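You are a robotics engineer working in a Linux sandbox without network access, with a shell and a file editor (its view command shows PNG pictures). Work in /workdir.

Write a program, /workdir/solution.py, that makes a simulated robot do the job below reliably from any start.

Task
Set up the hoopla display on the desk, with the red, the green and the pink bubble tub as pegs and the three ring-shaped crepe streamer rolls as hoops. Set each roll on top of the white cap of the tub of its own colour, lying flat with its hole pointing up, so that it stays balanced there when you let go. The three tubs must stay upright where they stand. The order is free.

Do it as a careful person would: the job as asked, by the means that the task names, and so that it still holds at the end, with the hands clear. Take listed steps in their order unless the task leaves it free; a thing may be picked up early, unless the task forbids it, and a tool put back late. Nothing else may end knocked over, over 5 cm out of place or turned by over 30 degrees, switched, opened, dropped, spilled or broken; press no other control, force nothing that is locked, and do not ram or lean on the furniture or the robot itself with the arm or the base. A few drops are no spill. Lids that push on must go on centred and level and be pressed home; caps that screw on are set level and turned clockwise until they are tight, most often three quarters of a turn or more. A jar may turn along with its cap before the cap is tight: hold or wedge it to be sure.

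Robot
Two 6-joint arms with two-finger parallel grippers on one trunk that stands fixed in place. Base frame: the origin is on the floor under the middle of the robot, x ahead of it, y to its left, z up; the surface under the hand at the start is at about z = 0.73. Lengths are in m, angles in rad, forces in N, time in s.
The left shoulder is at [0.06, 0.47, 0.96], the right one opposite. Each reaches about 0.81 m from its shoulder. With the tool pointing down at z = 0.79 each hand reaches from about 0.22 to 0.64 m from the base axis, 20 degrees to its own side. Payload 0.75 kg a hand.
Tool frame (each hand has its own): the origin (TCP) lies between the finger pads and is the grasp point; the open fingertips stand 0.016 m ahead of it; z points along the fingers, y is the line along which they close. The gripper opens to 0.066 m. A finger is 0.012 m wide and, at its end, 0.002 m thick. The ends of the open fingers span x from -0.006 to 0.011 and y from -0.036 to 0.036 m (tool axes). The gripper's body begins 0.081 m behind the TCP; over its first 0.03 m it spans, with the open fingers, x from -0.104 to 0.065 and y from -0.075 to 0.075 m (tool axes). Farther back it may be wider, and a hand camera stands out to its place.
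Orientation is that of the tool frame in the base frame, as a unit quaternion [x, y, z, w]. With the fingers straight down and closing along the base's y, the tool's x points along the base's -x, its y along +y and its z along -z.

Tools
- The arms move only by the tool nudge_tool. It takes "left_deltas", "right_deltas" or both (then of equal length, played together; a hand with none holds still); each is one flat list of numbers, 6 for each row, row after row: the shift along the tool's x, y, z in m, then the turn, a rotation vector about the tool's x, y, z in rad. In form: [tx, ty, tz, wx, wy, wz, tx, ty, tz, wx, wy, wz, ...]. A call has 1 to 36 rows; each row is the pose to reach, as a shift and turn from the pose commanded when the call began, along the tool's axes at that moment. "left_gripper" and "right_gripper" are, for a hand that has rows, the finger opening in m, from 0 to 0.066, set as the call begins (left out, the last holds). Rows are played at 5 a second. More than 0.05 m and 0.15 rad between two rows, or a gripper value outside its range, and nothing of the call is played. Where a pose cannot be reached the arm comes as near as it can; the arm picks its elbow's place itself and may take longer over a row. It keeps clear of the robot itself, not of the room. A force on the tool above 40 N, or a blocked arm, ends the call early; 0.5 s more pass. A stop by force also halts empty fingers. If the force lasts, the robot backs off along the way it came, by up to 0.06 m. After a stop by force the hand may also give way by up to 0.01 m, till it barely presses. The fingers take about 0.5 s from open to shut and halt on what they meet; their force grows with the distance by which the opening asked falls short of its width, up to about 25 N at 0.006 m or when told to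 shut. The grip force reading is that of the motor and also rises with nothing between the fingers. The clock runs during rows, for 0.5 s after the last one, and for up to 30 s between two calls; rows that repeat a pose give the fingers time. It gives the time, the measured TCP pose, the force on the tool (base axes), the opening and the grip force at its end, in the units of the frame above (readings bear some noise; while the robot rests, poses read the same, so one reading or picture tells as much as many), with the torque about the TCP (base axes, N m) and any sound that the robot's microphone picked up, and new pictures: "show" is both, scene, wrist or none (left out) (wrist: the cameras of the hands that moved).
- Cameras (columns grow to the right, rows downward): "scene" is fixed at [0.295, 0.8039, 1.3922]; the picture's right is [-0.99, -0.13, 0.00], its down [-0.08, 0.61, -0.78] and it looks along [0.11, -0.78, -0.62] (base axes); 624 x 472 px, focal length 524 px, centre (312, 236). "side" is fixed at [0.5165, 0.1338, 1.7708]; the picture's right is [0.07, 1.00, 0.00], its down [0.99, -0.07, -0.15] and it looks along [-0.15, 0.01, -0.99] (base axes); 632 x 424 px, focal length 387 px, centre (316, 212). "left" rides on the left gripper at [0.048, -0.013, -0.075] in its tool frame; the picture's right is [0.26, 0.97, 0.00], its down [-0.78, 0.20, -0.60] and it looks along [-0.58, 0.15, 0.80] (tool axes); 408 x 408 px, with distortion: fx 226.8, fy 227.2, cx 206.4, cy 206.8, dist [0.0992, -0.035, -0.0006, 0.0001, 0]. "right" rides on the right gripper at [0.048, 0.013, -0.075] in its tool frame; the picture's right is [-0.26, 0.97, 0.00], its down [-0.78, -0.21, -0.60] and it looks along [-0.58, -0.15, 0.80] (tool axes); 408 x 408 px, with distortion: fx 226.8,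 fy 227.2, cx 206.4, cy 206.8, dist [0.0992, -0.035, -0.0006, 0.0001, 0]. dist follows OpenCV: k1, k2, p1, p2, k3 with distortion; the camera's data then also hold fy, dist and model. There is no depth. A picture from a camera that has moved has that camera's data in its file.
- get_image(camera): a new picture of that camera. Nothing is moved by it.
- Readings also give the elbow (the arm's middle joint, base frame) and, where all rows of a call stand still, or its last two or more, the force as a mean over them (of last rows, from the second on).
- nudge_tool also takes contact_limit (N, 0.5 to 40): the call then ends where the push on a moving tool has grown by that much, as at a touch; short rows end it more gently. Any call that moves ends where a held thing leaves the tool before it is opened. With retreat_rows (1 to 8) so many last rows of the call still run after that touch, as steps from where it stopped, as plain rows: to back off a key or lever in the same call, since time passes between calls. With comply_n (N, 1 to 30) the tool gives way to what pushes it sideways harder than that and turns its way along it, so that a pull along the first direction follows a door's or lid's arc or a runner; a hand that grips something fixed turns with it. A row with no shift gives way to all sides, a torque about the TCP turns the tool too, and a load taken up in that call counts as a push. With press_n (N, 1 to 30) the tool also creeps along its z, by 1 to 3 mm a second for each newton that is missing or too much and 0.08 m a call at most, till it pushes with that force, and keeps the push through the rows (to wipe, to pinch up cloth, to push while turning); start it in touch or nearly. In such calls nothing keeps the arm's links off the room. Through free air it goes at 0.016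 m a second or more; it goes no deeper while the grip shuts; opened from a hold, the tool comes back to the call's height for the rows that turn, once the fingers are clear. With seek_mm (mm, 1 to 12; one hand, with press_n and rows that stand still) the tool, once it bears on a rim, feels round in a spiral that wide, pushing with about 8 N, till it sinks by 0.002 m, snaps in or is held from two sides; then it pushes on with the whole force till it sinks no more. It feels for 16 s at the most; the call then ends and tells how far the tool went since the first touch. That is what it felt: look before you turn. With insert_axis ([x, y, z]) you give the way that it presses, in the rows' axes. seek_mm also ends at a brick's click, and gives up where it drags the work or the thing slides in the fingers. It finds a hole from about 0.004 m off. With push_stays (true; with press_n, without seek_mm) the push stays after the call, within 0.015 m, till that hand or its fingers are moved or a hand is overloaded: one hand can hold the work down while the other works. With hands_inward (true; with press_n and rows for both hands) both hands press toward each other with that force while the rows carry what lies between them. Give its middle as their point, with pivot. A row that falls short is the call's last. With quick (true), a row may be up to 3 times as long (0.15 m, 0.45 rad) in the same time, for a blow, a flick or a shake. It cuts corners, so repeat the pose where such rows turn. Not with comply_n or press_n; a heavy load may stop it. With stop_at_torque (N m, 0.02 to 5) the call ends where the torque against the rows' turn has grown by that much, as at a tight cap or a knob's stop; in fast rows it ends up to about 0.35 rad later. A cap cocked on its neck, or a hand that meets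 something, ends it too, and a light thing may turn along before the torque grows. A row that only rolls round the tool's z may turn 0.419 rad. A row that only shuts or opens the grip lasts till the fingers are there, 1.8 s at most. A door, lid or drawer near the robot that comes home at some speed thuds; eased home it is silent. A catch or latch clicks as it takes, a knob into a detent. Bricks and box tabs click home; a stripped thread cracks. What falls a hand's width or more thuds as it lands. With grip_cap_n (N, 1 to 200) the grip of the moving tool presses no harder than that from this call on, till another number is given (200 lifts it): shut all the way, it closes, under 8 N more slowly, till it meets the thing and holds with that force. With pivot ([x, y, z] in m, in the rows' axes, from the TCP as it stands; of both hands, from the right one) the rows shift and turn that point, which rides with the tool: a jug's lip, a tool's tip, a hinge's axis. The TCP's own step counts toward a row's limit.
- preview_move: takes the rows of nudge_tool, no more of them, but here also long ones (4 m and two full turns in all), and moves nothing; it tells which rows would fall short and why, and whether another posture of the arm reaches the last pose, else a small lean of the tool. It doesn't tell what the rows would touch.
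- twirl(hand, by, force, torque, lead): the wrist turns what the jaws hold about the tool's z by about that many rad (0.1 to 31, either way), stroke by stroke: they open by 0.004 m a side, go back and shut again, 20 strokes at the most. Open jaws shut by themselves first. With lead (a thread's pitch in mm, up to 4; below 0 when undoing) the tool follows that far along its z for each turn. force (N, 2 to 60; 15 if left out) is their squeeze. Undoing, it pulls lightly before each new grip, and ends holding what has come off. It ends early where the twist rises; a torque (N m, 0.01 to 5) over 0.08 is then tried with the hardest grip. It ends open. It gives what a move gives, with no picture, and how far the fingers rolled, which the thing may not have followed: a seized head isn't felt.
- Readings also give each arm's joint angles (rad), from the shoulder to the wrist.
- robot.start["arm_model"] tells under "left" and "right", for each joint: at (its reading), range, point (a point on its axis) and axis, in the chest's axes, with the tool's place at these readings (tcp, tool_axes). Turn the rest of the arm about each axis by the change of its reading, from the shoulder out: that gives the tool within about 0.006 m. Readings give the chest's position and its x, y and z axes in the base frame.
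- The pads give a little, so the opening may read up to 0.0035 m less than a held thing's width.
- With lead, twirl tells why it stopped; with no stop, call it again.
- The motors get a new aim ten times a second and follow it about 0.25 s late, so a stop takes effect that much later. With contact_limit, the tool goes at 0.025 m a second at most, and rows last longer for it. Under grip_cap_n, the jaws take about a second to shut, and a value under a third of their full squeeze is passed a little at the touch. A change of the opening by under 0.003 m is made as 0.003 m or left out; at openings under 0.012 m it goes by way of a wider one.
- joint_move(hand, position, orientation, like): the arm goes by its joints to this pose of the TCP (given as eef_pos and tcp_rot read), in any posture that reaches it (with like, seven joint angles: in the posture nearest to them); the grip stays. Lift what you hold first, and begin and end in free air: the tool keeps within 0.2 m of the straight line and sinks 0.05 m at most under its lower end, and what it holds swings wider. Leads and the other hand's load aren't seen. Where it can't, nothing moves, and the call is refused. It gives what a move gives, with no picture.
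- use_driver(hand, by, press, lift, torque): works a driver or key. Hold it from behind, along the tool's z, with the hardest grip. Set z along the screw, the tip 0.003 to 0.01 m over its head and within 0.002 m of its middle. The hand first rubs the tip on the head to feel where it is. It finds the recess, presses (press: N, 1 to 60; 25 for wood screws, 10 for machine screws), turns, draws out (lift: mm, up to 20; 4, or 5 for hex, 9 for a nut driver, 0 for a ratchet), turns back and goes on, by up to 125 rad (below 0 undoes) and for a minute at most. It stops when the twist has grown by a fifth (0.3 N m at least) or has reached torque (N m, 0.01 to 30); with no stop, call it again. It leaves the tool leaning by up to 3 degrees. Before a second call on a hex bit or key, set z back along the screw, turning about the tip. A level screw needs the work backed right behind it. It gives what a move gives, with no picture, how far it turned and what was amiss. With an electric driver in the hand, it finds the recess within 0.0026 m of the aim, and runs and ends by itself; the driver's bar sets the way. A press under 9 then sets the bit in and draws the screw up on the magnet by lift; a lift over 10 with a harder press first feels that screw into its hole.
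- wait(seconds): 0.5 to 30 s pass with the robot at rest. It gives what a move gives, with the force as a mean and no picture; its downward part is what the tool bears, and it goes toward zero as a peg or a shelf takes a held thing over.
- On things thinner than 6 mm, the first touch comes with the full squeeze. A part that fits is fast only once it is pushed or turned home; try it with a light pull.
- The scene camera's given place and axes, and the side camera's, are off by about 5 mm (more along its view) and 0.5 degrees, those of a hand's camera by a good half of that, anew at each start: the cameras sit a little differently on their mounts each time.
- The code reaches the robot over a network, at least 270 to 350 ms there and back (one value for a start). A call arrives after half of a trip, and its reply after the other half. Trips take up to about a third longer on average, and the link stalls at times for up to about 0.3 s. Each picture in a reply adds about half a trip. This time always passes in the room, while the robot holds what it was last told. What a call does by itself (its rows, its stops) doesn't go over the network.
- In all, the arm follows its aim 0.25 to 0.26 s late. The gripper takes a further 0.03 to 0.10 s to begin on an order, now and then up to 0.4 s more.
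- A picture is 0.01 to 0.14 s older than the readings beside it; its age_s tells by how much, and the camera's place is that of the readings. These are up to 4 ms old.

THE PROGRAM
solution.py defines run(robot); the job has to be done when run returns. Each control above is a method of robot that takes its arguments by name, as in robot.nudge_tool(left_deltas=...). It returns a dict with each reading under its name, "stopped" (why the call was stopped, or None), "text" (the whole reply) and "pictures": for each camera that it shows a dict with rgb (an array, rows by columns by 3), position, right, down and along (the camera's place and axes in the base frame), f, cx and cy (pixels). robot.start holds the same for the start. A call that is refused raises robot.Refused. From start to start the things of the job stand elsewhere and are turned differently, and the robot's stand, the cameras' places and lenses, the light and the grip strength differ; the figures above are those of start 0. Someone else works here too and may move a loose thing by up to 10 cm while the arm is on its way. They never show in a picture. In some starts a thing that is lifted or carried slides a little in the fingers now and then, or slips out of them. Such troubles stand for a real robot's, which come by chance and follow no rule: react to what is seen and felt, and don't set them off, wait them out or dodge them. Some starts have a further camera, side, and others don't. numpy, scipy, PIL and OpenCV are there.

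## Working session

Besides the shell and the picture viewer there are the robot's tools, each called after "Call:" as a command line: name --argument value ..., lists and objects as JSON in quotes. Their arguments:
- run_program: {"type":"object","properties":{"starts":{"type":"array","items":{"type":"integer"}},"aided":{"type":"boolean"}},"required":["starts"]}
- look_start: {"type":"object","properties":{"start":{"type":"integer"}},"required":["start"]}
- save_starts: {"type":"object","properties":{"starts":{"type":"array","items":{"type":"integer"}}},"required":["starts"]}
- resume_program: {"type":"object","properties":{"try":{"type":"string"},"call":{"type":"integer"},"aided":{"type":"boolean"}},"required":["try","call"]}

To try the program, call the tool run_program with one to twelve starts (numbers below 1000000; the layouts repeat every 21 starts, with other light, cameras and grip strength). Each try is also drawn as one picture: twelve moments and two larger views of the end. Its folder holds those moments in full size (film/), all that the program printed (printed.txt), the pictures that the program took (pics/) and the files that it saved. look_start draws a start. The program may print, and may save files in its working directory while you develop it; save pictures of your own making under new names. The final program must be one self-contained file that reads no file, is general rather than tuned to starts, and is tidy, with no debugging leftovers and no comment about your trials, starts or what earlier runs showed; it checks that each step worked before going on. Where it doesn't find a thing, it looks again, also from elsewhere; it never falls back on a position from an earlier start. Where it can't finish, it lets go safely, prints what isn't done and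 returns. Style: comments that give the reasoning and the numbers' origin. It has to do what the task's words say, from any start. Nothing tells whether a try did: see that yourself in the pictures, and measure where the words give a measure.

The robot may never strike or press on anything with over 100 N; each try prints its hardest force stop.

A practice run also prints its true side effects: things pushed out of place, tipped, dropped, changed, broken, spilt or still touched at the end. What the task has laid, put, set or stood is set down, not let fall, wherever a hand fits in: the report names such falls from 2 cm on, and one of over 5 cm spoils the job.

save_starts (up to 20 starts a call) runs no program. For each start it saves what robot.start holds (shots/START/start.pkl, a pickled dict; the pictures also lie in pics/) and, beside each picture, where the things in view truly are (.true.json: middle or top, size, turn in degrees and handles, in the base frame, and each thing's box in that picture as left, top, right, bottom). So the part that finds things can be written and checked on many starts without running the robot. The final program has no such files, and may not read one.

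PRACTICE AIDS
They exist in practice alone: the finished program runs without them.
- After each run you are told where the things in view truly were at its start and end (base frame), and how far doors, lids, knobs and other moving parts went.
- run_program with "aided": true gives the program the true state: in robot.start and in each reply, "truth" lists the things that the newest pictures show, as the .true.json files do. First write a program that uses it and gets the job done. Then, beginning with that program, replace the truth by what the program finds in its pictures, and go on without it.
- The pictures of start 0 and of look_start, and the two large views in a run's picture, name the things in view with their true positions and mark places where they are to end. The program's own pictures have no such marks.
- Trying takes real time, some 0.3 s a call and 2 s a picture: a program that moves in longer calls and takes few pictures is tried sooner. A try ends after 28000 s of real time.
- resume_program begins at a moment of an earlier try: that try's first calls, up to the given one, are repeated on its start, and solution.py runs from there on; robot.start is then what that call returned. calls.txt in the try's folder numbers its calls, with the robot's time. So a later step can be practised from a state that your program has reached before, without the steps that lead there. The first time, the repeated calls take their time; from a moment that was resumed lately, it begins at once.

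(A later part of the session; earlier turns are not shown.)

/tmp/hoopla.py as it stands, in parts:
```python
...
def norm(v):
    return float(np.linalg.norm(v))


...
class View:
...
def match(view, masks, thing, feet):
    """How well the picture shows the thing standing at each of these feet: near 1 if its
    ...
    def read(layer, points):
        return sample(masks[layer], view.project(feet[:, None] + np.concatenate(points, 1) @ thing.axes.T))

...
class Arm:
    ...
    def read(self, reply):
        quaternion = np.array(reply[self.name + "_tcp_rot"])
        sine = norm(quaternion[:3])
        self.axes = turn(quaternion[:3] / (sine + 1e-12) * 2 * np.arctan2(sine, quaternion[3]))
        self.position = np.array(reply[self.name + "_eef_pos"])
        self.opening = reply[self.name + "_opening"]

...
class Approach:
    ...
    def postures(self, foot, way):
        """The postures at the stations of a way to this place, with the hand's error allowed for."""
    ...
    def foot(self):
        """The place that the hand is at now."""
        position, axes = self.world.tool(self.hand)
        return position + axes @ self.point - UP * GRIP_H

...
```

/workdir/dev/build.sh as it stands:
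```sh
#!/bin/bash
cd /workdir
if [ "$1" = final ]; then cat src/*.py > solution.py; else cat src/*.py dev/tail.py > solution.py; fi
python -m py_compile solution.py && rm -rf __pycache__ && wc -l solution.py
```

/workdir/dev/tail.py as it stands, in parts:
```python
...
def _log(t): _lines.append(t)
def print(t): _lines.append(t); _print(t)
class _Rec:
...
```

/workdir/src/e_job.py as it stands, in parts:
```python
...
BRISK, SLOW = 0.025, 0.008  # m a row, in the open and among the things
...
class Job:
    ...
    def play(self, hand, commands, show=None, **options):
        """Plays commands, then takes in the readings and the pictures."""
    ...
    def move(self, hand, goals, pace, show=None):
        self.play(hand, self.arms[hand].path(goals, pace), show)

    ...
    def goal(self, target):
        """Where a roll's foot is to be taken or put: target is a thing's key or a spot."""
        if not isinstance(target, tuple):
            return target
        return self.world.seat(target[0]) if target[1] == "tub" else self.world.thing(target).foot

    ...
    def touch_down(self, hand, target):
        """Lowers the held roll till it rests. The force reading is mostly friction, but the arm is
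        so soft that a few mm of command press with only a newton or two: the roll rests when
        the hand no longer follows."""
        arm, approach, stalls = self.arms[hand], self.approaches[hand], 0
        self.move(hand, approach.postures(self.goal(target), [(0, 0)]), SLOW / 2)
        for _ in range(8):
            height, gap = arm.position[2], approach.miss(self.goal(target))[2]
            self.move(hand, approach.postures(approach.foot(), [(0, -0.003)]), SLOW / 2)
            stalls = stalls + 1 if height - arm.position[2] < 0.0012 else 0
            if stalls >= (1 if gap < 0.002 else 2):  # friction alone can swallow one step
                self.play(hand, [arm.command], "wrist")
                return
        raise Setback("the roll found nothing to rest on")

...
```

Call:
run_program --starts '[0,3,5,6,11,16]' --aided true

```text
start 0: the program ran to its end; ended at 227 s after 73 calls; force stops 0; side effects: none; picture: runs/007_start0/film.png
truly, at the start (base frame, m): crepe streamer roll middle [0.398, 0.245, 0.752], turned 22.0 degrees; bubble tub middle [0.328, 0.385, 0.782], turned -93.0 degrees; crepe streamer roll middle [0.401, 0.093, 0.752], turned 45.0 degrees; bubble tub middle [0.701, 0.217, 0.782], turned -141.0 degrees; crepe streamer roll middle [0.49, -0.157, 0.752], turned -45.0 degrees; bubble tub middle [0.544, 0.106, 0.782], turned -176.0 degrees
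truly, at the end (base frame, m): crepe streamer roll middle [0.331, 0.385, 0.857], turned 41.0 degrees; bubble tub middle [0.328, 0.385, 0.782], turned -93.0 degrees; crepe streamer roll middle [0.701, 0.215, 0.857], turned 78.0 degrees; bubble tub middle [0.701, 0.217, 0.782], turned -141.0 degrees; crepe streamer roll middle [0.546, 0.105, 0.857], turned -3.0 degrees; bubble tub middle [0.544, 0.106, 0.782], turned -176.0 degrees
truly, parts that move: second chair seat turns from 0 (shut) to 360 (open) degrees: 0 at the start, 0 to 0 on the way, 0 at the end
PLAN ('red', 'roll') left lean 27 swing 0 to ('red', 'tub') cost 1.1 spots 88
PLAN ('green', 'roll') left lean 39 swing 0 to ('green', 'tub') cost 1.4 spots 88
PLAN ('pink', 'roll') right lean 33 swing 0 to [ 360. -120.  730.] cost 8.0 spots 88
PLAN ('pink', 'roll') left lean 33 swing 0 to ('pink', 'tub') cost 0.0 spots 88
All three rolls stand on their tubs.

start 3: the program ran to its end; ended at 179 s after 60 calls; force stops 0; side effects: none; picture: runs/007_start3/film.png
truly, at the start (base frame, m): crepe streamer roll middle [0.299, 0.155, 0.752], turned -79.0 degrees; bubble tub middle [0.295, -0.002, 0.782], turned 110.0 degrees; crepe streamer roll middle [0.33, -0.087, 0.752], turned -119.0 degrees; bubble tub middle [0.408, -0.086, 0.782], turned 116.0 degrees; crepe streamer roll middle [0.412, -0.293, 0.752], turned -149.0 degrees; bubble tub middle [0.483, -0.177, 0.782], turned -50.0 degrees; ribbon spool middle [0.543, 0.16, 0.743], turned -90.0 degrees; yoyo middle [0.8, -0.27, 0.747], turned -96.0 degrees
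truly, at the end (base frame, m): crepe streamer roll middle [0.296, 0.001, 0.857], turned 31.0 degrees; bubble tub middle [0.296, -0.003, 0.782], turned 111.0 degrees; crepe streamer roll middle [0.411, -0.086, 0.857], turned -126.0 degrees; bubble tub middle [0.408, -0.086, 0.782], turned 116.0 degrees; crepe streamer roll middle [0.486, -0.175, 0.857], turned -141.0 degrees; bubble tub middle [0.483, -0.177, 0.782], turned -50.0 degrees
truly, parts that move: second chair seat turns from 0 (shut) to 360 (open) degrees: 0 at the start, 0 to 0 on the way, 0 at the end
PLAN ('pink', 'roll') right lean 33 swing 0 to ('pink', 'tub') cost 0.0 spots 76
PLAN ('green', 'roll') right lean 27 swing 0 to ('green', 'tub') cost 1.1 spots 76
PLAN ('red', 'roll') left lean 33 swing -130 to ('red', 'tub') cost 2.6 spots 76
All three rolls stand on their tubs.

start 5: the program ran to its end; ended at 179 s after 56 calls; force stops 0; side effects: none; picture: runs/007_start5/film.png
truly, at the start (base frame, m): crepe streamer roll middle [0.468, -0.004, 0.752], turned 163.0 degrees; bubble tub middle [0.318, 0.212, 0.782], turned -47.0 degrees; crepe streamer roll middle [0.33, 0.109, 0.752], turned 105.0 degrees; bubble tub middle [0.54, 0.076, 0.782], turned -179.0 degrees; crepe streamer roll middle [0.407, -0.193, 0.752], turned -144.0 degrees; bubble tub middle [0.577, -0.04, 0.782], turned -81.0 degrees; ribbon spool middle [0.575, 0.21, 0.743], turned -90.0 degrees
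truly, at the end (base frame, m): crepe streamer roll middle [0.32, 0.209, 0.857], turned 135.0 degrees; bubble tub middle [0.318, 0.212, 0.782], turned -47.0 degrees; crepe streamer roll middle [0.542, 0.076, 0.857], turned 0.0 degrees; bubble tub middle [0.54, 0.076, 0.782], turned -179.0 degrees; crepe streamer roll middle [0.578, -0.039, 0.857], turned -140.0 degrees; bubble tub middle [0.577, -0.04, 0.782], turned -81.0 degrees
PLAN ('pink', 'roll') right lean 39 swing 0 to ('pink', 'tub') cost 0.6 spots 85
PLAN ('green', 'roll') left lean 27 swing 130 to ('green', 'tub') cost 2.9 spots 85
PLAN ('red', 'roll') left lean 27 swing 40 to ('red', 'tub') cost 1.2 spots 85
All three rolls stand on their tubs.

start 6: the program ran to its end; ended at 225 s after 73 calls; force stops 0; side effects: none; picture: runs/007_start6/film.png
truly, at the start (base frame, m): crepe streamer roll middle [0.624, 0.119, 0.752], turned -90.0 degrees; bubble tub middle [0.486, -0.11, 0.782], turned 60.0 degrees; crepe streamer roll middle [0.378, -0.052, 0.752], turned 5.0 degrees; bubble tub middle [0.521, -0.05, 0.782], turned 79.0 degrees; crepe streamer roll middle [0.591, -0.435, 0.752], turned 152.0 degrees; bubble tub middle [0.641, -0.17, 0.782], turned 97.0 degrees
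truly, at the end (base frame, m): crepe streamer roll middle [0.486, -0.111, 0.857], turned -137.0 degrees; bubble tub middle [0.486, -0.11, 0.782], turned 60.0 degrees; crepe streamer roll middle [0.524, -0.046, 0.857], turned 6.0 degrees; bubble tub middle [0.521, -0.05, 0.782], turned 79.0 degrees; crepe streamer roll middle [0.644, -0.17, 0.857], turned 177.0 degrees; bubble tub middle [0.641, -0.17, 0.782], turned 97.0 degrees
truly, parts that move: second chair seat turns from 0 (shut) to 360 (open) degrees: 0 at the start, 0 to 0 on the way, 0 at the end
PLAN ('green', 'roll') right lean 33 swing 0 to ('green', 'tub') cost 0.0 spots 71
PLAN ('pink', 'roll') right lean 39 swing 0 to ('pink', 'tub') cost 0.5 spots 71
PLAN ('red', 'roll') left lean 39 swing 0 to [ 360. -120.  730.] cost 8.1 spots 71
PLAN ('red', 'roll') right lean 33 swing 0 to ('red', 'tub') cost 0.0 spots 71
All three rolls stand on their tubs.

start 11: the program ran to its end; ended at 182 s after 57 calls; force stops 0; side effects: none; picture: runs/007_start11/film.png
truly, at the start (base frame, m): crepe streamer roll middle [0.475, 0.11, 0.752], turned -4.0 degrees; bubble tub middle [0.374, 0.058, 0.782], turned -110.0 degrees; crepe streamer roll middle [0.295, -0.012, 0.752], turned -16.0 degrees; bubble tub middle [0.581, 0.075, 0.782], turned 81.0 degrees; crepe streamer roll middle [0.363, -0.122, 0.752], turned -157.0 degrees; bubble tub middle [0.617, -0.179, 0.782], turned 45.0 degrees; ribbon spool middle [0.623, 0.21, 0.743], turned -90.0 degrees
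truly, at the end (base frame, m): crepe streamer roll middle [0.438, 0.172, 0.752], turned -2.0 degrees; bubble tub middle [0.374, 0.058, 0.782], turned -110.0 degrees; crepe streamer roll middle [0.583, 0.072, 0.857], turned -39.0 degrees; bubble tub middle [0.581, 0.075, 0.782], turned 81.0 degrees; crepe streamer roll middle [0.618, -0.177, 0.857], turned 175.0 degrees; bubble tub middle [0.617, -0.179, 0.782], turned 45.0 degrees; ribbon spool middle [0.623, 0.21, 0.743], turned -90.0 degrees
PLAN ('pink', 'roll') right lean 33 swing 0 to ('pink', 'tub') cost 0.0 spots 86
PLAN ('green', 'roll') right lean 21 swing 40 to [ 360. -120.  730.] cost 9.3 spots 86
PLAN ('green', 'roll') left lean 33 swing 0 to ('green', 'tub') cost 0.0 spots 86
PLAN ('red', 'roll') left lean 27 swing -40 to ('red', 'tub') cost 1.4 spots 86
Traceback (most recent call last):
  File "solution.py", line 1095, in run
    _run(rec)
    ~~~~^^^^^
  File "solution.py", line 1023, in run
    if not job.step():
           ~~~~~~~~^^
  File "solution.py", line 1015, in step
    self.fetch(ready())
    ~~~~~~~~~~^^^^^^^^^
  File "solution.py", line 935, in fetch
    self.descend(hand, key, key, DESK_WAY, DESK_WAY[:3])
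    ~~~~~~~~~~~~^^^^^^^^^^^^^^^^^^^^^^^^^^^^^^^^^^^^^^^^
  File "solution.py", line 919, in descend
    self.steer(hand, target, station, 0.03 / (i + 1), 1.5 * SLOW if i else BRISK, "both" if i < 2 else "wrist")
    ~~~~~~~~~~^^^^^^^^^^^^^^^^^^^^^^^^^^^^^^^^^^^^^^^^^^^^^^^^^^^^^^^^^^^^^^^^^^^^^^^^^^^^^^^^^^^^^^^^^^^^^^^^^
  File "solution.py", line 906, in steer
    world.forget(target)
    ~~~~~~~~~~~~^^^^^^^^
  File "solution.py", line 1089, in _fg
    print('FORGET', key); _forget(w, key)
    ~~~~~^^^^^^^^^^^^^^^
TypeError: print() takes 1 positional argument but 2 were given

start 16: the program ran to its end; ended at 24 s after 7 calls; force stops 0; side effects: none; picture: runs/007_start16/film.png
truly, at the start (base frame, m): crepe streamer roll middle [0.391, 0.198, 0.752], turned -78.0 degrees; bubble tub middle [0.268, 0.226, 0.782], turned 115.0 degrees; crepe streamer roll middle [0.325, -0.083, 0.752], turned 48.0 degrees; bubble tub middle [0.356, 0.035, 0.782], turned 13.0 degrees; crepe streamer roll middle [0.303, -0.196, 0.752], turned 33.0 degrees; bubble tub middle [0.419, -0.127, 0.782], turned -89.0 degrees; ribbon spool middle [0.546, 0.21, 0.743], turned -90.0 degrees
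truly, at the end (base frame, m): crepe streamer roll middle [0.326, 0.163, 0.752], turned -84.0 degrees; bubble tub middle [0.268, 0.226, 0.782], turned 115.0 degrees; crepe streamer roll middle [0.325, -0.083, 0.752], turned 48.0 degrees; bubble tub middle [0.356, 0.035, 0.782], turned 13.0 degrees; crepe streamer roll middle [0.303, -0.196, 0.752], turned 33.0 degrees; bubble tub middle [0.419, -0.127, 0.782], turned -89.0 degrees; ribbon spool middle [0.546, 0.21, 0.743], turned -90.0 degrees
PLAN ('red', 'roll') left lean 21 swing 130 to ('red', 'tub') cost 4.2 spots 61
Traceback (most recent call last):
  File "solution.py", line 1095, in run
    _run(rec)
    ~~~~^^^^^
  File "solution.py", line 1023, in run
    if not job.step():
           ~~~~~~~~^^
  File "solution.py", line 1015, in step
    self.fetch(ready())
    ~~~~~~~~~~^^^^^^^^^
  File "solution.py", line 935, in fetch
    self.descend(hand, key, key, DESK_WAY, DESK_WAY[:3])
    ~~~~~~~~~~~~^^^^^^^^^^^^^^^^^^^^^^^^^^^^^^^^^^^^^^^^
  File "solution.py", line 919, in descend
    self.steer(hand, target, station, 0.03 / (i + 1), 1.5 * SLOW if i else BRISK, "both" if i < 2 else "wrist")
    ~~~~~~~~~~^^^^^^^^^^^^^^^^^^^^^^^^^^^^^^^^^^^^^^^^^^^^^^^^^^^^^^^^^^^^^^^^^^^^^^^^^^^^^^^^^^^^^^^^^^^^^^^^^
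  File "solution.py", line 903, in steer
    self.move(hand, self.approaches[hand].postures(before, [station]), pace, show)
    ~~~~~~~~~^^^^^^^^^^^^^^^^^^^^^^^^^^^^^^^^^^^^^^^^^^^^^^^^^^^^^^^^^^^^^^^^^^^^^
  File "solution.py", line 800, in move
    self.play(hand, self.arms[hand].path(goals, pace), show)
    ~~~~~~~~~^^^^^^^^^^^^^^^^^^^^^^^^^^^^^^^^^^^^^^^^^^^^^^^
  File "solution.py", line 1066, in _p
    _play(job, hand, commands, show, **o)
    ~~~~~^^^^^^^^^^^^^^^^^^^^^^^^^^^^^^^^
  File "solution.py", line 795, in play
    world.update(name, reply["pictures"][name])
    ~~~~~~~~~~~~^^^^^^^^^^^^^^^^^^^^^^^^^^^^^^^
  File "solution.py", line 414, in update
    marks = {key: self.sight(name, key) for key in keys if key not in self.holder}
                  ~~~~~~~~~~^^^^^^^^^^^
  File "solution.py", line 402, in sight
    self.stand(found, 0.015)
    ~~~~~~~~~~^^^^^^^^^^^^^^
  File "solution.py", line 1084, in _st
    if spread == 0.015: print('MOVED', thing.key, (thing.foot - w.thing(thing.key).foot)*1000)
                        ~~~~~^^^^^^^^^^^^^^^^^^^^^^^^^^^^^^^^^^^^^^^^^^^^^^^^^^^^^^^^^^^^^^^^^
TypeError: print() takes 1 positional argument but 3 were given
```

```bash
cd /workdir && sed -i 's/^def print(t): _lines.append(t); _print(t)/def print(*a): t = " ".join(map(str, a)); _lines.append(t); _print(t)/' dev/tail.py && cat /tmp/p1.txt; for s in 0 3 5 6 11; do echo == $s; grep -E "touch_do n 1|withdraw.*held" runs/007_start$s/log.txt | sed -E 's/p\[[^]]*\]//; s/err\[[^]]*\]\[[^]]*\]//' | cut -c1-230; done
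```

```text
13 spots 88 tubgap 73 g:r21/0=1.9 p:r33/0=1.3 r:r45/0=128.1!! ('red', 'roll') [650.6 -42.3]
19 spots 90 tubgap 162 r:r33/0=0.0 g:r33/0=0.0 p:r45/0=356.5!! ('pink', 'roll') [ 635.6 -219.2]
[3.  6.4 8.5 9.2] 0.015873015873015872
== 0
 11 t= 37.1 l withdraw n20  trk[-2.1 -1.1 -5.1] F11 op56.9 seen rr66 gr84  held[-0.5 -0.8 -0.1] lean26.8 side0.2 rr[396. 243. 933.] t2 e[ 1.9 -5.4  1.1] rt[328. 385. 782.] t0 e[ 1.9 -2.8  0.4]
 17 t= 51.7 l touch_do n 1  F14 op56.3 seen rr58 rt13  held[-0.1 -1.   0.3] lean28.2 side0.3 rr[333. 384. 857.] t1 e[-1.2 -0.8  0.8] rt[329. 385. 783.] t1 e[ 1.3 -2.7 -0.6]
 28 t= 88.7 l withdraw n20  trk[-1.4  1.7 -6. ] F9 op56.3 seen gr60 pr39 pt93  held[-0.3 -0.9  0.4] lean38.8 side0.2 gr[398.  90. 931.] t0 e[-0.1 -2.8 -0.2] gt[701. 217. 782.] t0 e[ 2.7 -3.5  0.3]
 34 t=103.7 l touch_do n 1  F18 op55.4 seen gr58 gt16  held[-0.2 -0.7 -0.1] lean39.6 side0.3 gr[701. 214. 857.] t1 e[ 2.3 -2.9  0.7] gt[701. 217. 783.] t0 e[ 2.5 -3.6 -0.7]
 45 t=143.8 r withdraw n19  trk[-1.3 -4.5 -6.5] F10 op55.6 seen pr70 pt96  held[ 0.6 -1.1  1.1] lean32.5 side0.9 pr[ 495. -164.  930.] t2 e[ 0.6 -2.6 -1. ] pt[544. 106. 782.] t0 e[ 1.2 -2.3  0.6]
 51 t=159.7 r touch_do n 1  F10 op54.5 seen pr59 pt72  held[ 1.4 -1.3  0.4] lean32.3 side0.5 pr[ 365. -118.  752.] t1 e[0.  1.3 1.4] pt[544. 106. 782.] t0 e[ 1.2 -2.5  0.6]
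 62 t=199.0 l withdraw n19  trk[-0.2 -3.3 -4.3] F9 op54.4 seen pr51  held[-0.1 -0.9 -0.3] lean32.8 side0.0 pr[ 361. -121.  934.] t1 e[ 1.9 -0.1  0. ] pt[544. 106. 782.] t0 e[ 0.8 -1.7  0.5]
 68 t=214.0 l touch_do n 1  F8 op54.4 seen gr9 gt31 pr61 pt9  held[ 3.  -0.9  3.6] lean33.3 side-0.2 pr[546. 105. 857.] t1 e[ 0.5 -0.4  1. ] pt[544. 106. 783.] t0 e[ 0.6 -2.  -0.5]
== 3
 11 t= 34.5 r withdraw n20  trk[-1.9 -0.5 -7.7] F12 op54.8 seen gt21 pr54 pt63  held[-0.3 -1.8 -0.8] lean33.0 side-0.1 pr[ 411. -293.  931.] t1 e[-0.4  1.8  0.6] pt[ 483. -177.  782.] t0 e[-0.3 -1.3  0.5]
 17 t= 47.9 r touch_do n 1  F17 op54.8 seen pr63 pt18  held[-0.9 -1.6 -0.7] lean34.1 side0.2 pr[ 488. -174.  857.] t1 e[-0.4 -1.3  1.7] pt[ 484. -177.  783.] t1 e[-0.6 -1.1 -0.5]
 27 t= 80.3 r withdraw n20  trk[-0.6  2.  -6.1] F11 op54.2 seen rr59 rt66 gr49 gt70 pt11  held[ 0.3 -1.7 -0.9] lean26.2 side-0.6 gr[328. -86. 933.] t1 e[-0.5 -1.   0. ] gt[408. -86. 782.] t0 e[-0.1 -0.7  0.6]
 33 t= 93.8 r touch_do n 1  F9 op54.2 seen gr53 gt28 pr11 pt21  held[ 0.5 -1.8 -0.9] lean26.5 side-1.0 gr[411. -85. 857.] t0 e[-0.4 -1.6  0. ] gt[408. -86. 783.] t0 e[ 0.3  0.2 -0.4]
 45 t=138.1 l withdraw n19  trk[-1.2  0.3 -2.7] F9 op56.8 seen rr39 rt47  held[-0.7 -1.4 -0.3] lean32.9 side-0.2 rr[296. 156. 937.] t1 e[ 0.8 -1.4 -0.4] rt[295.  -2. 782.] t0 e[ 0.1 -0.1  0.3]
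 54 t=162.5 l touch_do n 1  F16 op57.1 seen rr41 rt22 gr32 pr11  held[-2.2  0.3  0.2] lean34.4 side-0.0 rr[299.  -4. 857.] t2 e[0.7 0.4 2.4] rt[297.  -4. 783.] t2 e[ 0.1  1.9 -0.8]
== 5
 11 t= 36.7 r withdraw n20  trk[-3.  -0.4 -5.5] F11 op54.7 seen rr70 gt41 pr68  held[2.4 0.2 4.2] lean38.2 side-0.1 pr[ 404. -192.  928.] t1 e[-0.9  1.3  0.7] pt[577. -40. 782.] t0 e[-1.5  2.1  0.5]
 17 t= 51.5 r touch_do n 1  F9 op54.7 seen gt30 pr59 pt15  held[2.3 0.1 3.7] lean39.0 side-0.3 pr[578. -39. 857.] t0 e[-0.7  2.5  0.3] pt[577. -40. 782.] t0 e[-1.4  2.3  0.5]
 27 t= 91.3 l withdraw n19  trk[ 0.7 -3.  -1.9] F9 op54.5 seen gr56  held[ 0.2  1.7 -2.7] lean26.6 side0.5 gr[326. 108. 939.] t1 e[-0.2  4.  -0.6] gt[540.  76. 782.] t0 e[-1.   1.8  0.3]
 34 t=113.0 l touch_do n 1  F14 op54.5 seen rr14 gr58 gt17 pr17 pt34  held[ 1.3  0.8 -3. ] lean27.7 side0.5 gr[542.  75. 857.] t0 e[-1.5  2.2  1. ] gt[540.  76. 783.] t0 e[-0.7  2.  -0.8]
 44 t=146.9 l withdraw n19  trk[ 0.5  0.9 -4.9] F8 op54.7 seen rr63 gr42 gt58  held[-0.7  1.5 -0.5] lean27.6 side0.8 rr[472.  -2. 934.] t0 e[-1.5  2.4  1.2] rt[318. 212. 782.] t0 e[-2.   2.   0.3]
 50 t=163.5 l touch_do n 1  F12 op54.7 seen rr55 rt13 gr75 pr84  held[-0.1  0.9 -0.8] lean27.8 side0.7 rr[321. 209. 857.] t0 e[-3.5  3.2  0.5] rt[318. 212. 783.] t0 e[-1.2  1.3 -0.7]
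== 6
 11 t= 37.8 r withdraw n20  trk[-1.7  1.7 -7.7] F10 op56.4 seen rt48 gr62 gt105  held[-0.6  2.8  0.1] lean32.5 side-0.2 gr[373. -48. 931.] t1 e[ 2.  -3.  -0.5] gt[521. -50. 782.] t0 e[ 1.9 -1.9  0.5]
 17 t= 51.0 r touch_do n 1  F21 op55.1 seen gr57 gt20  held[ 2.   3.1 -1.6] lean32.6 side0.1 gr[523. -45. 857.] t0 e[ 1.4 -1.8  0.1] gt[521. -50. 782.] t0 e[ 2.4 -1.3  0.4]
 27 t= 85.5 r withdraw n20  trk[-0.8 -2.3 -6.6] F10 op55.1 seen pr62  held[-1.3  2.  -0.6] lean38.9 side0.0 pr[ 592. -434.  932.] t1 e[ 2.1 -3.9  0.8] pt[ 641. -170.  782.] t0 e[ 2.4 -0.5  0.4]
 33 t= 99.8 r touch_do n 1  F21 op55.1 seen pr52 pt18  held[-1.3  1.7 -0.5] lean39.1 side0.3 pr[ 643. -170.  857.] t0 e[ 2.2 -1.   1.3] pt[ 641. -170.  783.] t0 e[ 2.6 -0.4 -0.6]
 44 t=139.0 l withdraw n19  trk[-0.6 -6.4 -4. ] F8 op56.8 seen rr64 pr30 pt38  held[-0.6  0.2 -1.5] lean39.0 side0.5 rr[620. 112. 935.] t1 e[0.6 1.4 0.8] rt[ 486. -110.  782.] t0 e[ 1.5 -0.6  0.3]
 50 t=155.8 l touch_do n 1  F16 op56.8 seen rr29 rt23  held[-0.5  1.1 -1.7] lean38.9 side0.5 rr[ 361. -120.  752.] t0 e[ 1.8 -0.8 -0.6] rt[ 486. -110.  782.] t0 e[ 1.3 -1.   0.3]
 61 t=195.6 r withdraw n20  trk[-2.9  1.8 -7.4] F9 op54.8 seen rr52 rt62 pr15 pt92  held[-1.3  2.   1.5] lean33.0 side0.2 rr[ 357. -116.  930.] t0 e[ 1.8 -2.1  0.3] rt[ 486. -110.  782.] t0 e[ 1.6 -1.3  0.2]
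 67 t=208.7 r touch_do n 1  F8 op54.8 seen rr56 rt17 gr19 gt13 pr22 pt84  held[-1.1  1.8  1.3] lean33.4 side0.1 rr[ 486. -111.  857.] t0 e[ 1.9 -0.8  0. ] rt[ 486. -110.  782.] t0 e[ 1.8 -0.9  0.2]
== 11
 11 t= 37.3 r withdraw n20  trk[-1.9 -2.6 -5.4] F10 op55.2 seen rr24 rt90 gr11 pr58 pt90  held[-1.8  2.6  0.3] lean32.7 side-0.5 pr[ 366. -123.  933.] t1 e[-3.   1.9  0.9] pt[ 617. -179.  782.] t0 e[-3.4  2.2  0.6]
 17 t= 51.7 r touch_do n 1  F6 op55.0 seen pr49 pt19  held[-2.   3.2  0. ] lean32.9 side-0.8 pr[ 618. -177.  857.] t0 e[-3.6  1.6  0.7] pt[ 617. -179.  782.] t0 e[-3.7  1.5  0.6]
 28 t= 88.5 r withdraw n19  trk[-2.5  1.5 -3.7] F9 op55.2 seen rr83 rt66 gr54  held[-1.   3.8 -0.9] lean20.4 side0.4 gr[292. -14. 933.] t1 e[-3.7  3.7  2.2] gt[581.  75. 782.] t0 e[-2.2  2.9  0.6]
 34 t=105.5 r touch_do n 1  F15 op54.2 seen rr50 gr28 gt102 pt10  held[-0.8  3.6  0.8] lean20.6 side0.1 gr[ 366. -121.  752.] t1 e[-5.2  3.1  0. ] gt[581.  75. 782.] t0 e[-2.1  2.9  0.6]
 45 t=147.3 l withdraw n19  trk[ 0.7 -2.4 -3.4] F11 op54.8 seen gr46 pr22 pt95  held[-0.3 -0.2 -0.1] lean33.1 side-0.3 gr[ 361. -124.  935.] t1 e[-6.6  0.4  0. ] gt[581.  75. 782.] t0 e[-2.1  3.   0.6]
 51 t=162.4 l touch_do n 1  F18 op54.6 seen gr50 gt25 pt39  held[-0.7 -0.2  0.3] lean33.6 side0.2 gr[583.  72. 857.] t0 e[-2.3  3.9  1.6] gt[581.  75. 783.] t0 e[-2.   2.9 -0.4]
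```

View /workdir/runs/007_start3/film.png

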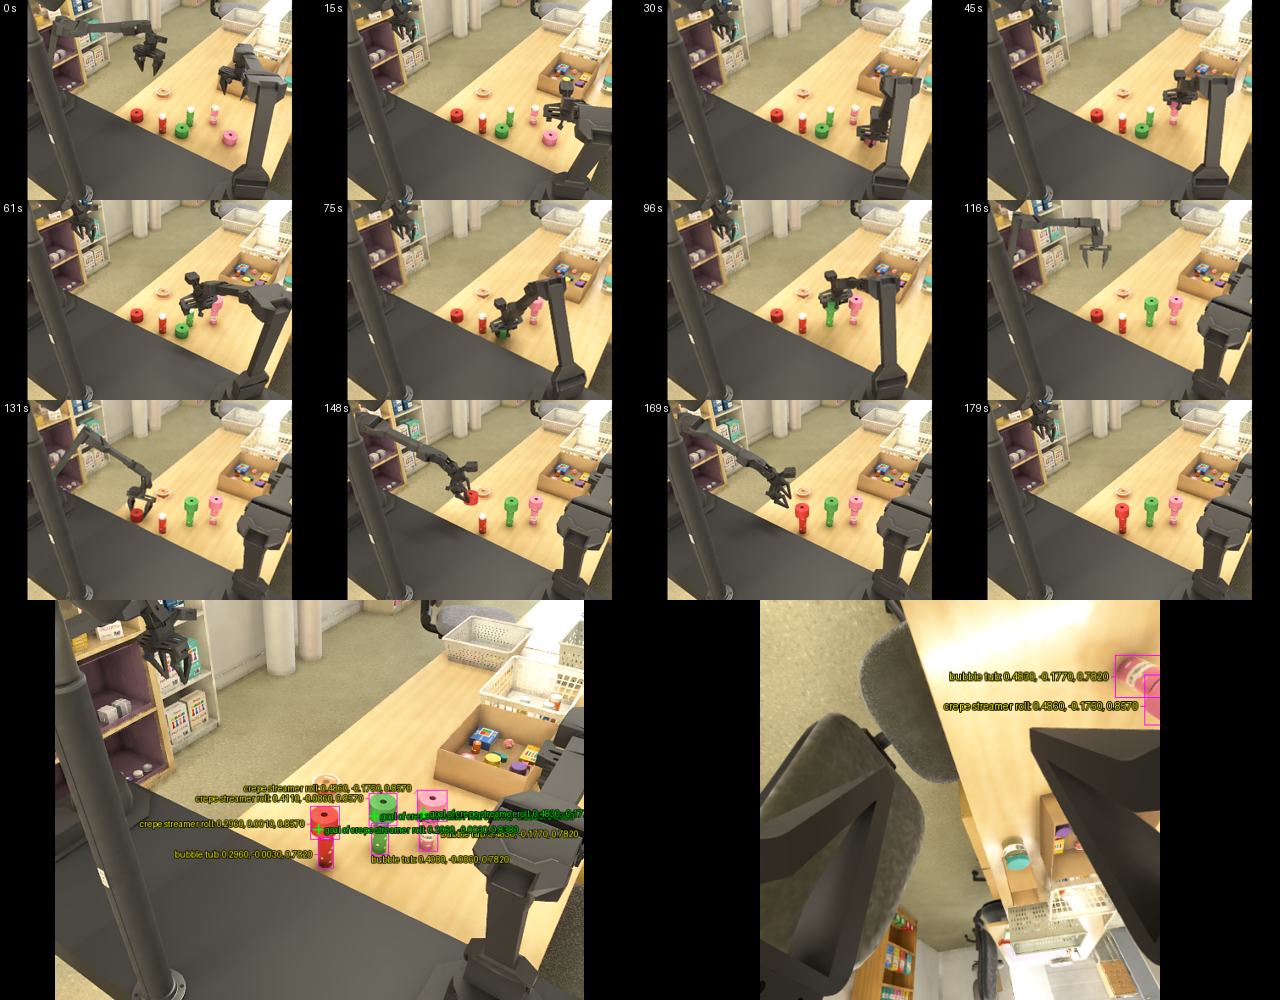

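```bash
cd /workdir && cat > dev/ex.py <<'EOF'
import sys,re
f,a,b=sys.argv[1],int(sys.argv[2]),int(sys.argv[3]);drop=sys.argv[4:] 
on=False
for l in open(f'/workdir/runs/{f}/log.txt'):
    m=re.match(r'\s*(\d+) t=',l)
    if m: on=a<=int(m[1])<=b
    if on:
        if 'err' not in drop: l=re.sub(r' err\[[^]]*\]\[[^]]*\]','',l)
        l=re.sub(r' e\[[^]]*\]','',l) if 'e' not in drop else l
        l=re.sub(r' held\[[^]]*\]','',l) if 'held' not in drop else l
        print(re.sub(r'\[ ','[',re.sub(r' +',' ',l)).rstrip())
EOF
python dev/ex.py 007_start3 13 19; python dev/ex.py 007_start3 46 56;  python dev/ex.py 007_start0 13 19
```

```text
 13 t= 39.9 r steer n 8 p[464.3 -181.4 903.5] trk[0.1 0.8 1.4] miss[0.1 0.1 2.1] F15 op54.8 seen gt10 pr64 pt21 lean33.0 side-0.0 pr[467. -189. 897.] t0 pt[483. -177. 782.] t0
 14 t= 42.8 r steer n 8 p[477.7 -172.8 875.9] trk[-0. -0.8 0.5] miss[-0.1 -1.9 0.1] F15 op54.8 seen pr66 pt20 lean33.0 side-0.0 pr[481. -181. 869.] t1 pt[483. -177. 782.] t0
 15 t= 45.3 r touch_do n 7 p[481.8 -166.9 863.4] trk[2.7 0.4 1.6] miss[2.8 0.4 1.5] F14 op54.8 pr[485. -175. 857.] t1 pt[483. -177. 783.] t0
 16 t= 46.9 r touch_do n 4 p[483.8 -166.1 863.2] trk[2.1 -0.5 2.8] miss[4.7 -0.1 1.3] F15 op54.8 pr[488. -175. 857.] t1 pt[484. -177. 783.] t1
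 17 t= 47.9 r touch_do n 1 p[484.3 -165.6 863.2] F17 op54.8 seen pr63 pt18 lean34.1 side0.2 pr[488. -174. 857.] t1 pt[484. -177. 783.] t1
 18 t= 50.4 r grip n 6 p[484.1 -165.7 860.6] F8 op65.8 pr[486. -175. 857.] t0 pt[483. -177. 782.] t0
 19 t= 53.8 r withdraw n13 p[435.2 -198.5 913.4] trk[-3.9 1.9 -7.3] F17 op65.8 seen gt31 pr86 pt43 pr[486. -175. 857.] t0 pt[483. -177. 782.] t0
PLAN ('green', 'roll') right lean 27 swing 0 to ('green', 'tub') cost 1.1 spots 76
 47 t=148.0 l steer n40 p[264.4 49.8 938.5] trk[-0.2 1.9 -2.7] miss[-2.5 3.3 -6.9] F19 op56.8 seen rr45 rt19 lean31.2 side0.2 rr[271. 44. 931.] t4 rt[295. -2. 782.] t0
 48 t=151.0 l steer n 8 p[279.7 22.5 909.5] trk[-0.7 1.2 5.3] miss[3.8 -0.2 9.9] F6 op56.8 seen rr46 rt34 lean31.1 side-0.3 rr[288. 17. 903.] t5 rt[295. -2. 782.] t0
 49 t=153.9 l steer n 8 p[284.4 11.2 876. ] trk[0.1 -0.3 2. ] miss[-3.2 -0.2 6.1] F13 op56.8 seen rr41 rt23 pr17 lean32.2 side0.0 rr[293. 6. 869.] t3 rt[295. -2. 782.] t0
 50 t=156.0 l steer n 5 p[284.7 7.4 868.4] trk[0.5 -1.4 -2. ] miss[-0.6 -1.1 -5.5] F17 op56.8 seen rr40 rt19 gr26 pr17 lean32.5 side0.0 rr[293. 2. 862.] t2 rt[295. -2. 782.] t0
 51 t=158.3 l touch_do n 6 p[289.7 3. 864. ] trk[1.7 1.2 4.1] miss[1.7 1.3 4.1] F17 op56.8 rr[298. -2. 857.] t2 rt[296. -3. 783.] t1
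 52 t=159.9 l touch_do n 4 p[290.3 2.3 864. ] trk[0.9 0.2 3. ] miss[2.6 1.5 4.2] F16 op57.1 rr[299. -3. 857.] t2 rt[297. -3. 783.] t2
 53 t=161.5 l touch_do n 4 p[291. 1.3 864. ] trk[1.2 0.2 2.9] miss[3.8 1.6 4.1] F17 op57.1 rr[299. -4. 857.] t2 rt[297. -4. 783.] t2
 54 t=162.5 l touch_do n 1 p[291.2 1.1 864. ] F16 op57.1 seen rr41 rt22 gr32 pr11 lean34.4 side-0.0 rr[299. -4. 857.] t2 rt[297. -4. 783.] t2
 55 t=165.8 l grip n 6 p[291.8 1.2 864.1] F1 op66.1 rr[296. 1. 857.] t0 rt[296. -3. 783.] t0
 56 t=169.3 l withdraw n13 p[264.3 52.3 910.8] trk[-3. -1.8 -13.2] F17 op66.1 seen rr81 rt52 gr67 pr15 rr[296. 1. 857.] t0 rt[296. -3. 782.] t0
 13 t= 43.5 l steer n 8 p[305.8 394.2 912.3] trk[-0.2 0.3 3.3] miss[-0.3 2.6 2.9] F9 op56.3 seen rr61 rt10 gr32 lean26.8 side0.1 rr[310. 395. 899.] t0 rt[328. 385. 782.] t0
 14 t= 46.5 l steer n 8 p[318.4 384.3 883.6] trk[-1.3 -2.8 0.1] miss[-2.5 -1.5 0.4] F8 op56.3 seen rr61 rt8 gr16 lean26.7 side0.1 rr[322. 386. 871.] t0 rt[328. 385. 782.] t0
 15 t= 49.0 l touch_do n 7 p[325.4 383.4 870. ] trk[0.4 0.1 0.8] miss[0.4 0.1 0.8] F10 op56.3 rr[329. 385. 857.] t0 rt[328. 385. 783.] t0
 16 t= 50.6 l touch_do n 4 p[329. 382.2 869.9] trk[3.8 0. 2.9] miss[4.3 0.2 0.8] F15 op56.3 rr[333. 384. 857.] t1 rt[329. 385. 783.] t1
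 17 t= 51.7 l touch_do n 1 p[329. 382.2 869.8] F14 op56.3 seen rr58 rt13 lean28.2 side0.3 rr[333. 384. 857.] t1 rt[329. 385. 783.] t1
 18 t= 55.0 l grip n 6 p[328.7 381.2 870. ] F3 op66.1 rr[331. 385. 857.] t0 rt[328. 385. 782.] t0
 19 t= 58.5 l withdraw n13 p[276.3 405.1 924.2] trk[-2.2 4.4 -5.8] F13 op66.1 seen rr86 rt39 gr33 rr[331. 385. 857.] t0 rt[328. 385. 782.] t0
PLAN ('green', 'roll') left lean 39 swing 0 to ('green', 'tub') cost 1.4 spots 88
```

```bash
cd /workdir && python - <<'EOF'
def sub(path, old, new):
    s=open(path).read(); assert s.count(old)==1,(path,old,s.count(old)); open(path,'w').write(s.replace(old,new))
E='src/e_job.py'
sub(E,'''        the hand no longer follows."""
''','''        the hand no longer follows. Only the shoulder feels its way down, in steps of 3 mm; with
        the other joints the blocked hand would creep ahead and drag the tub."""
''')
sub(E,'''        self.move(hand, approach.postures(self.goal(target), [(0, 0)]), SLOW / 2)
''','''        self.move(hand, approach.postures(self.goal(target), [(0, 0.001)]), SLOW / 2)
        dip = np.array([0, 0.003, 0, 0, 0, 0]) / norm((arm.position - arm.shoulder)[:2])
''')
sub(E,'''            self.move(hand, approach.postures(approach.foot(), [(0, -0.003)]), SLOW / 2)
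''','''            self.play(hand, [arm.command + dip] * 2)
''')
EOF
dev/build.sh
```

```text
1101 solution.py
```

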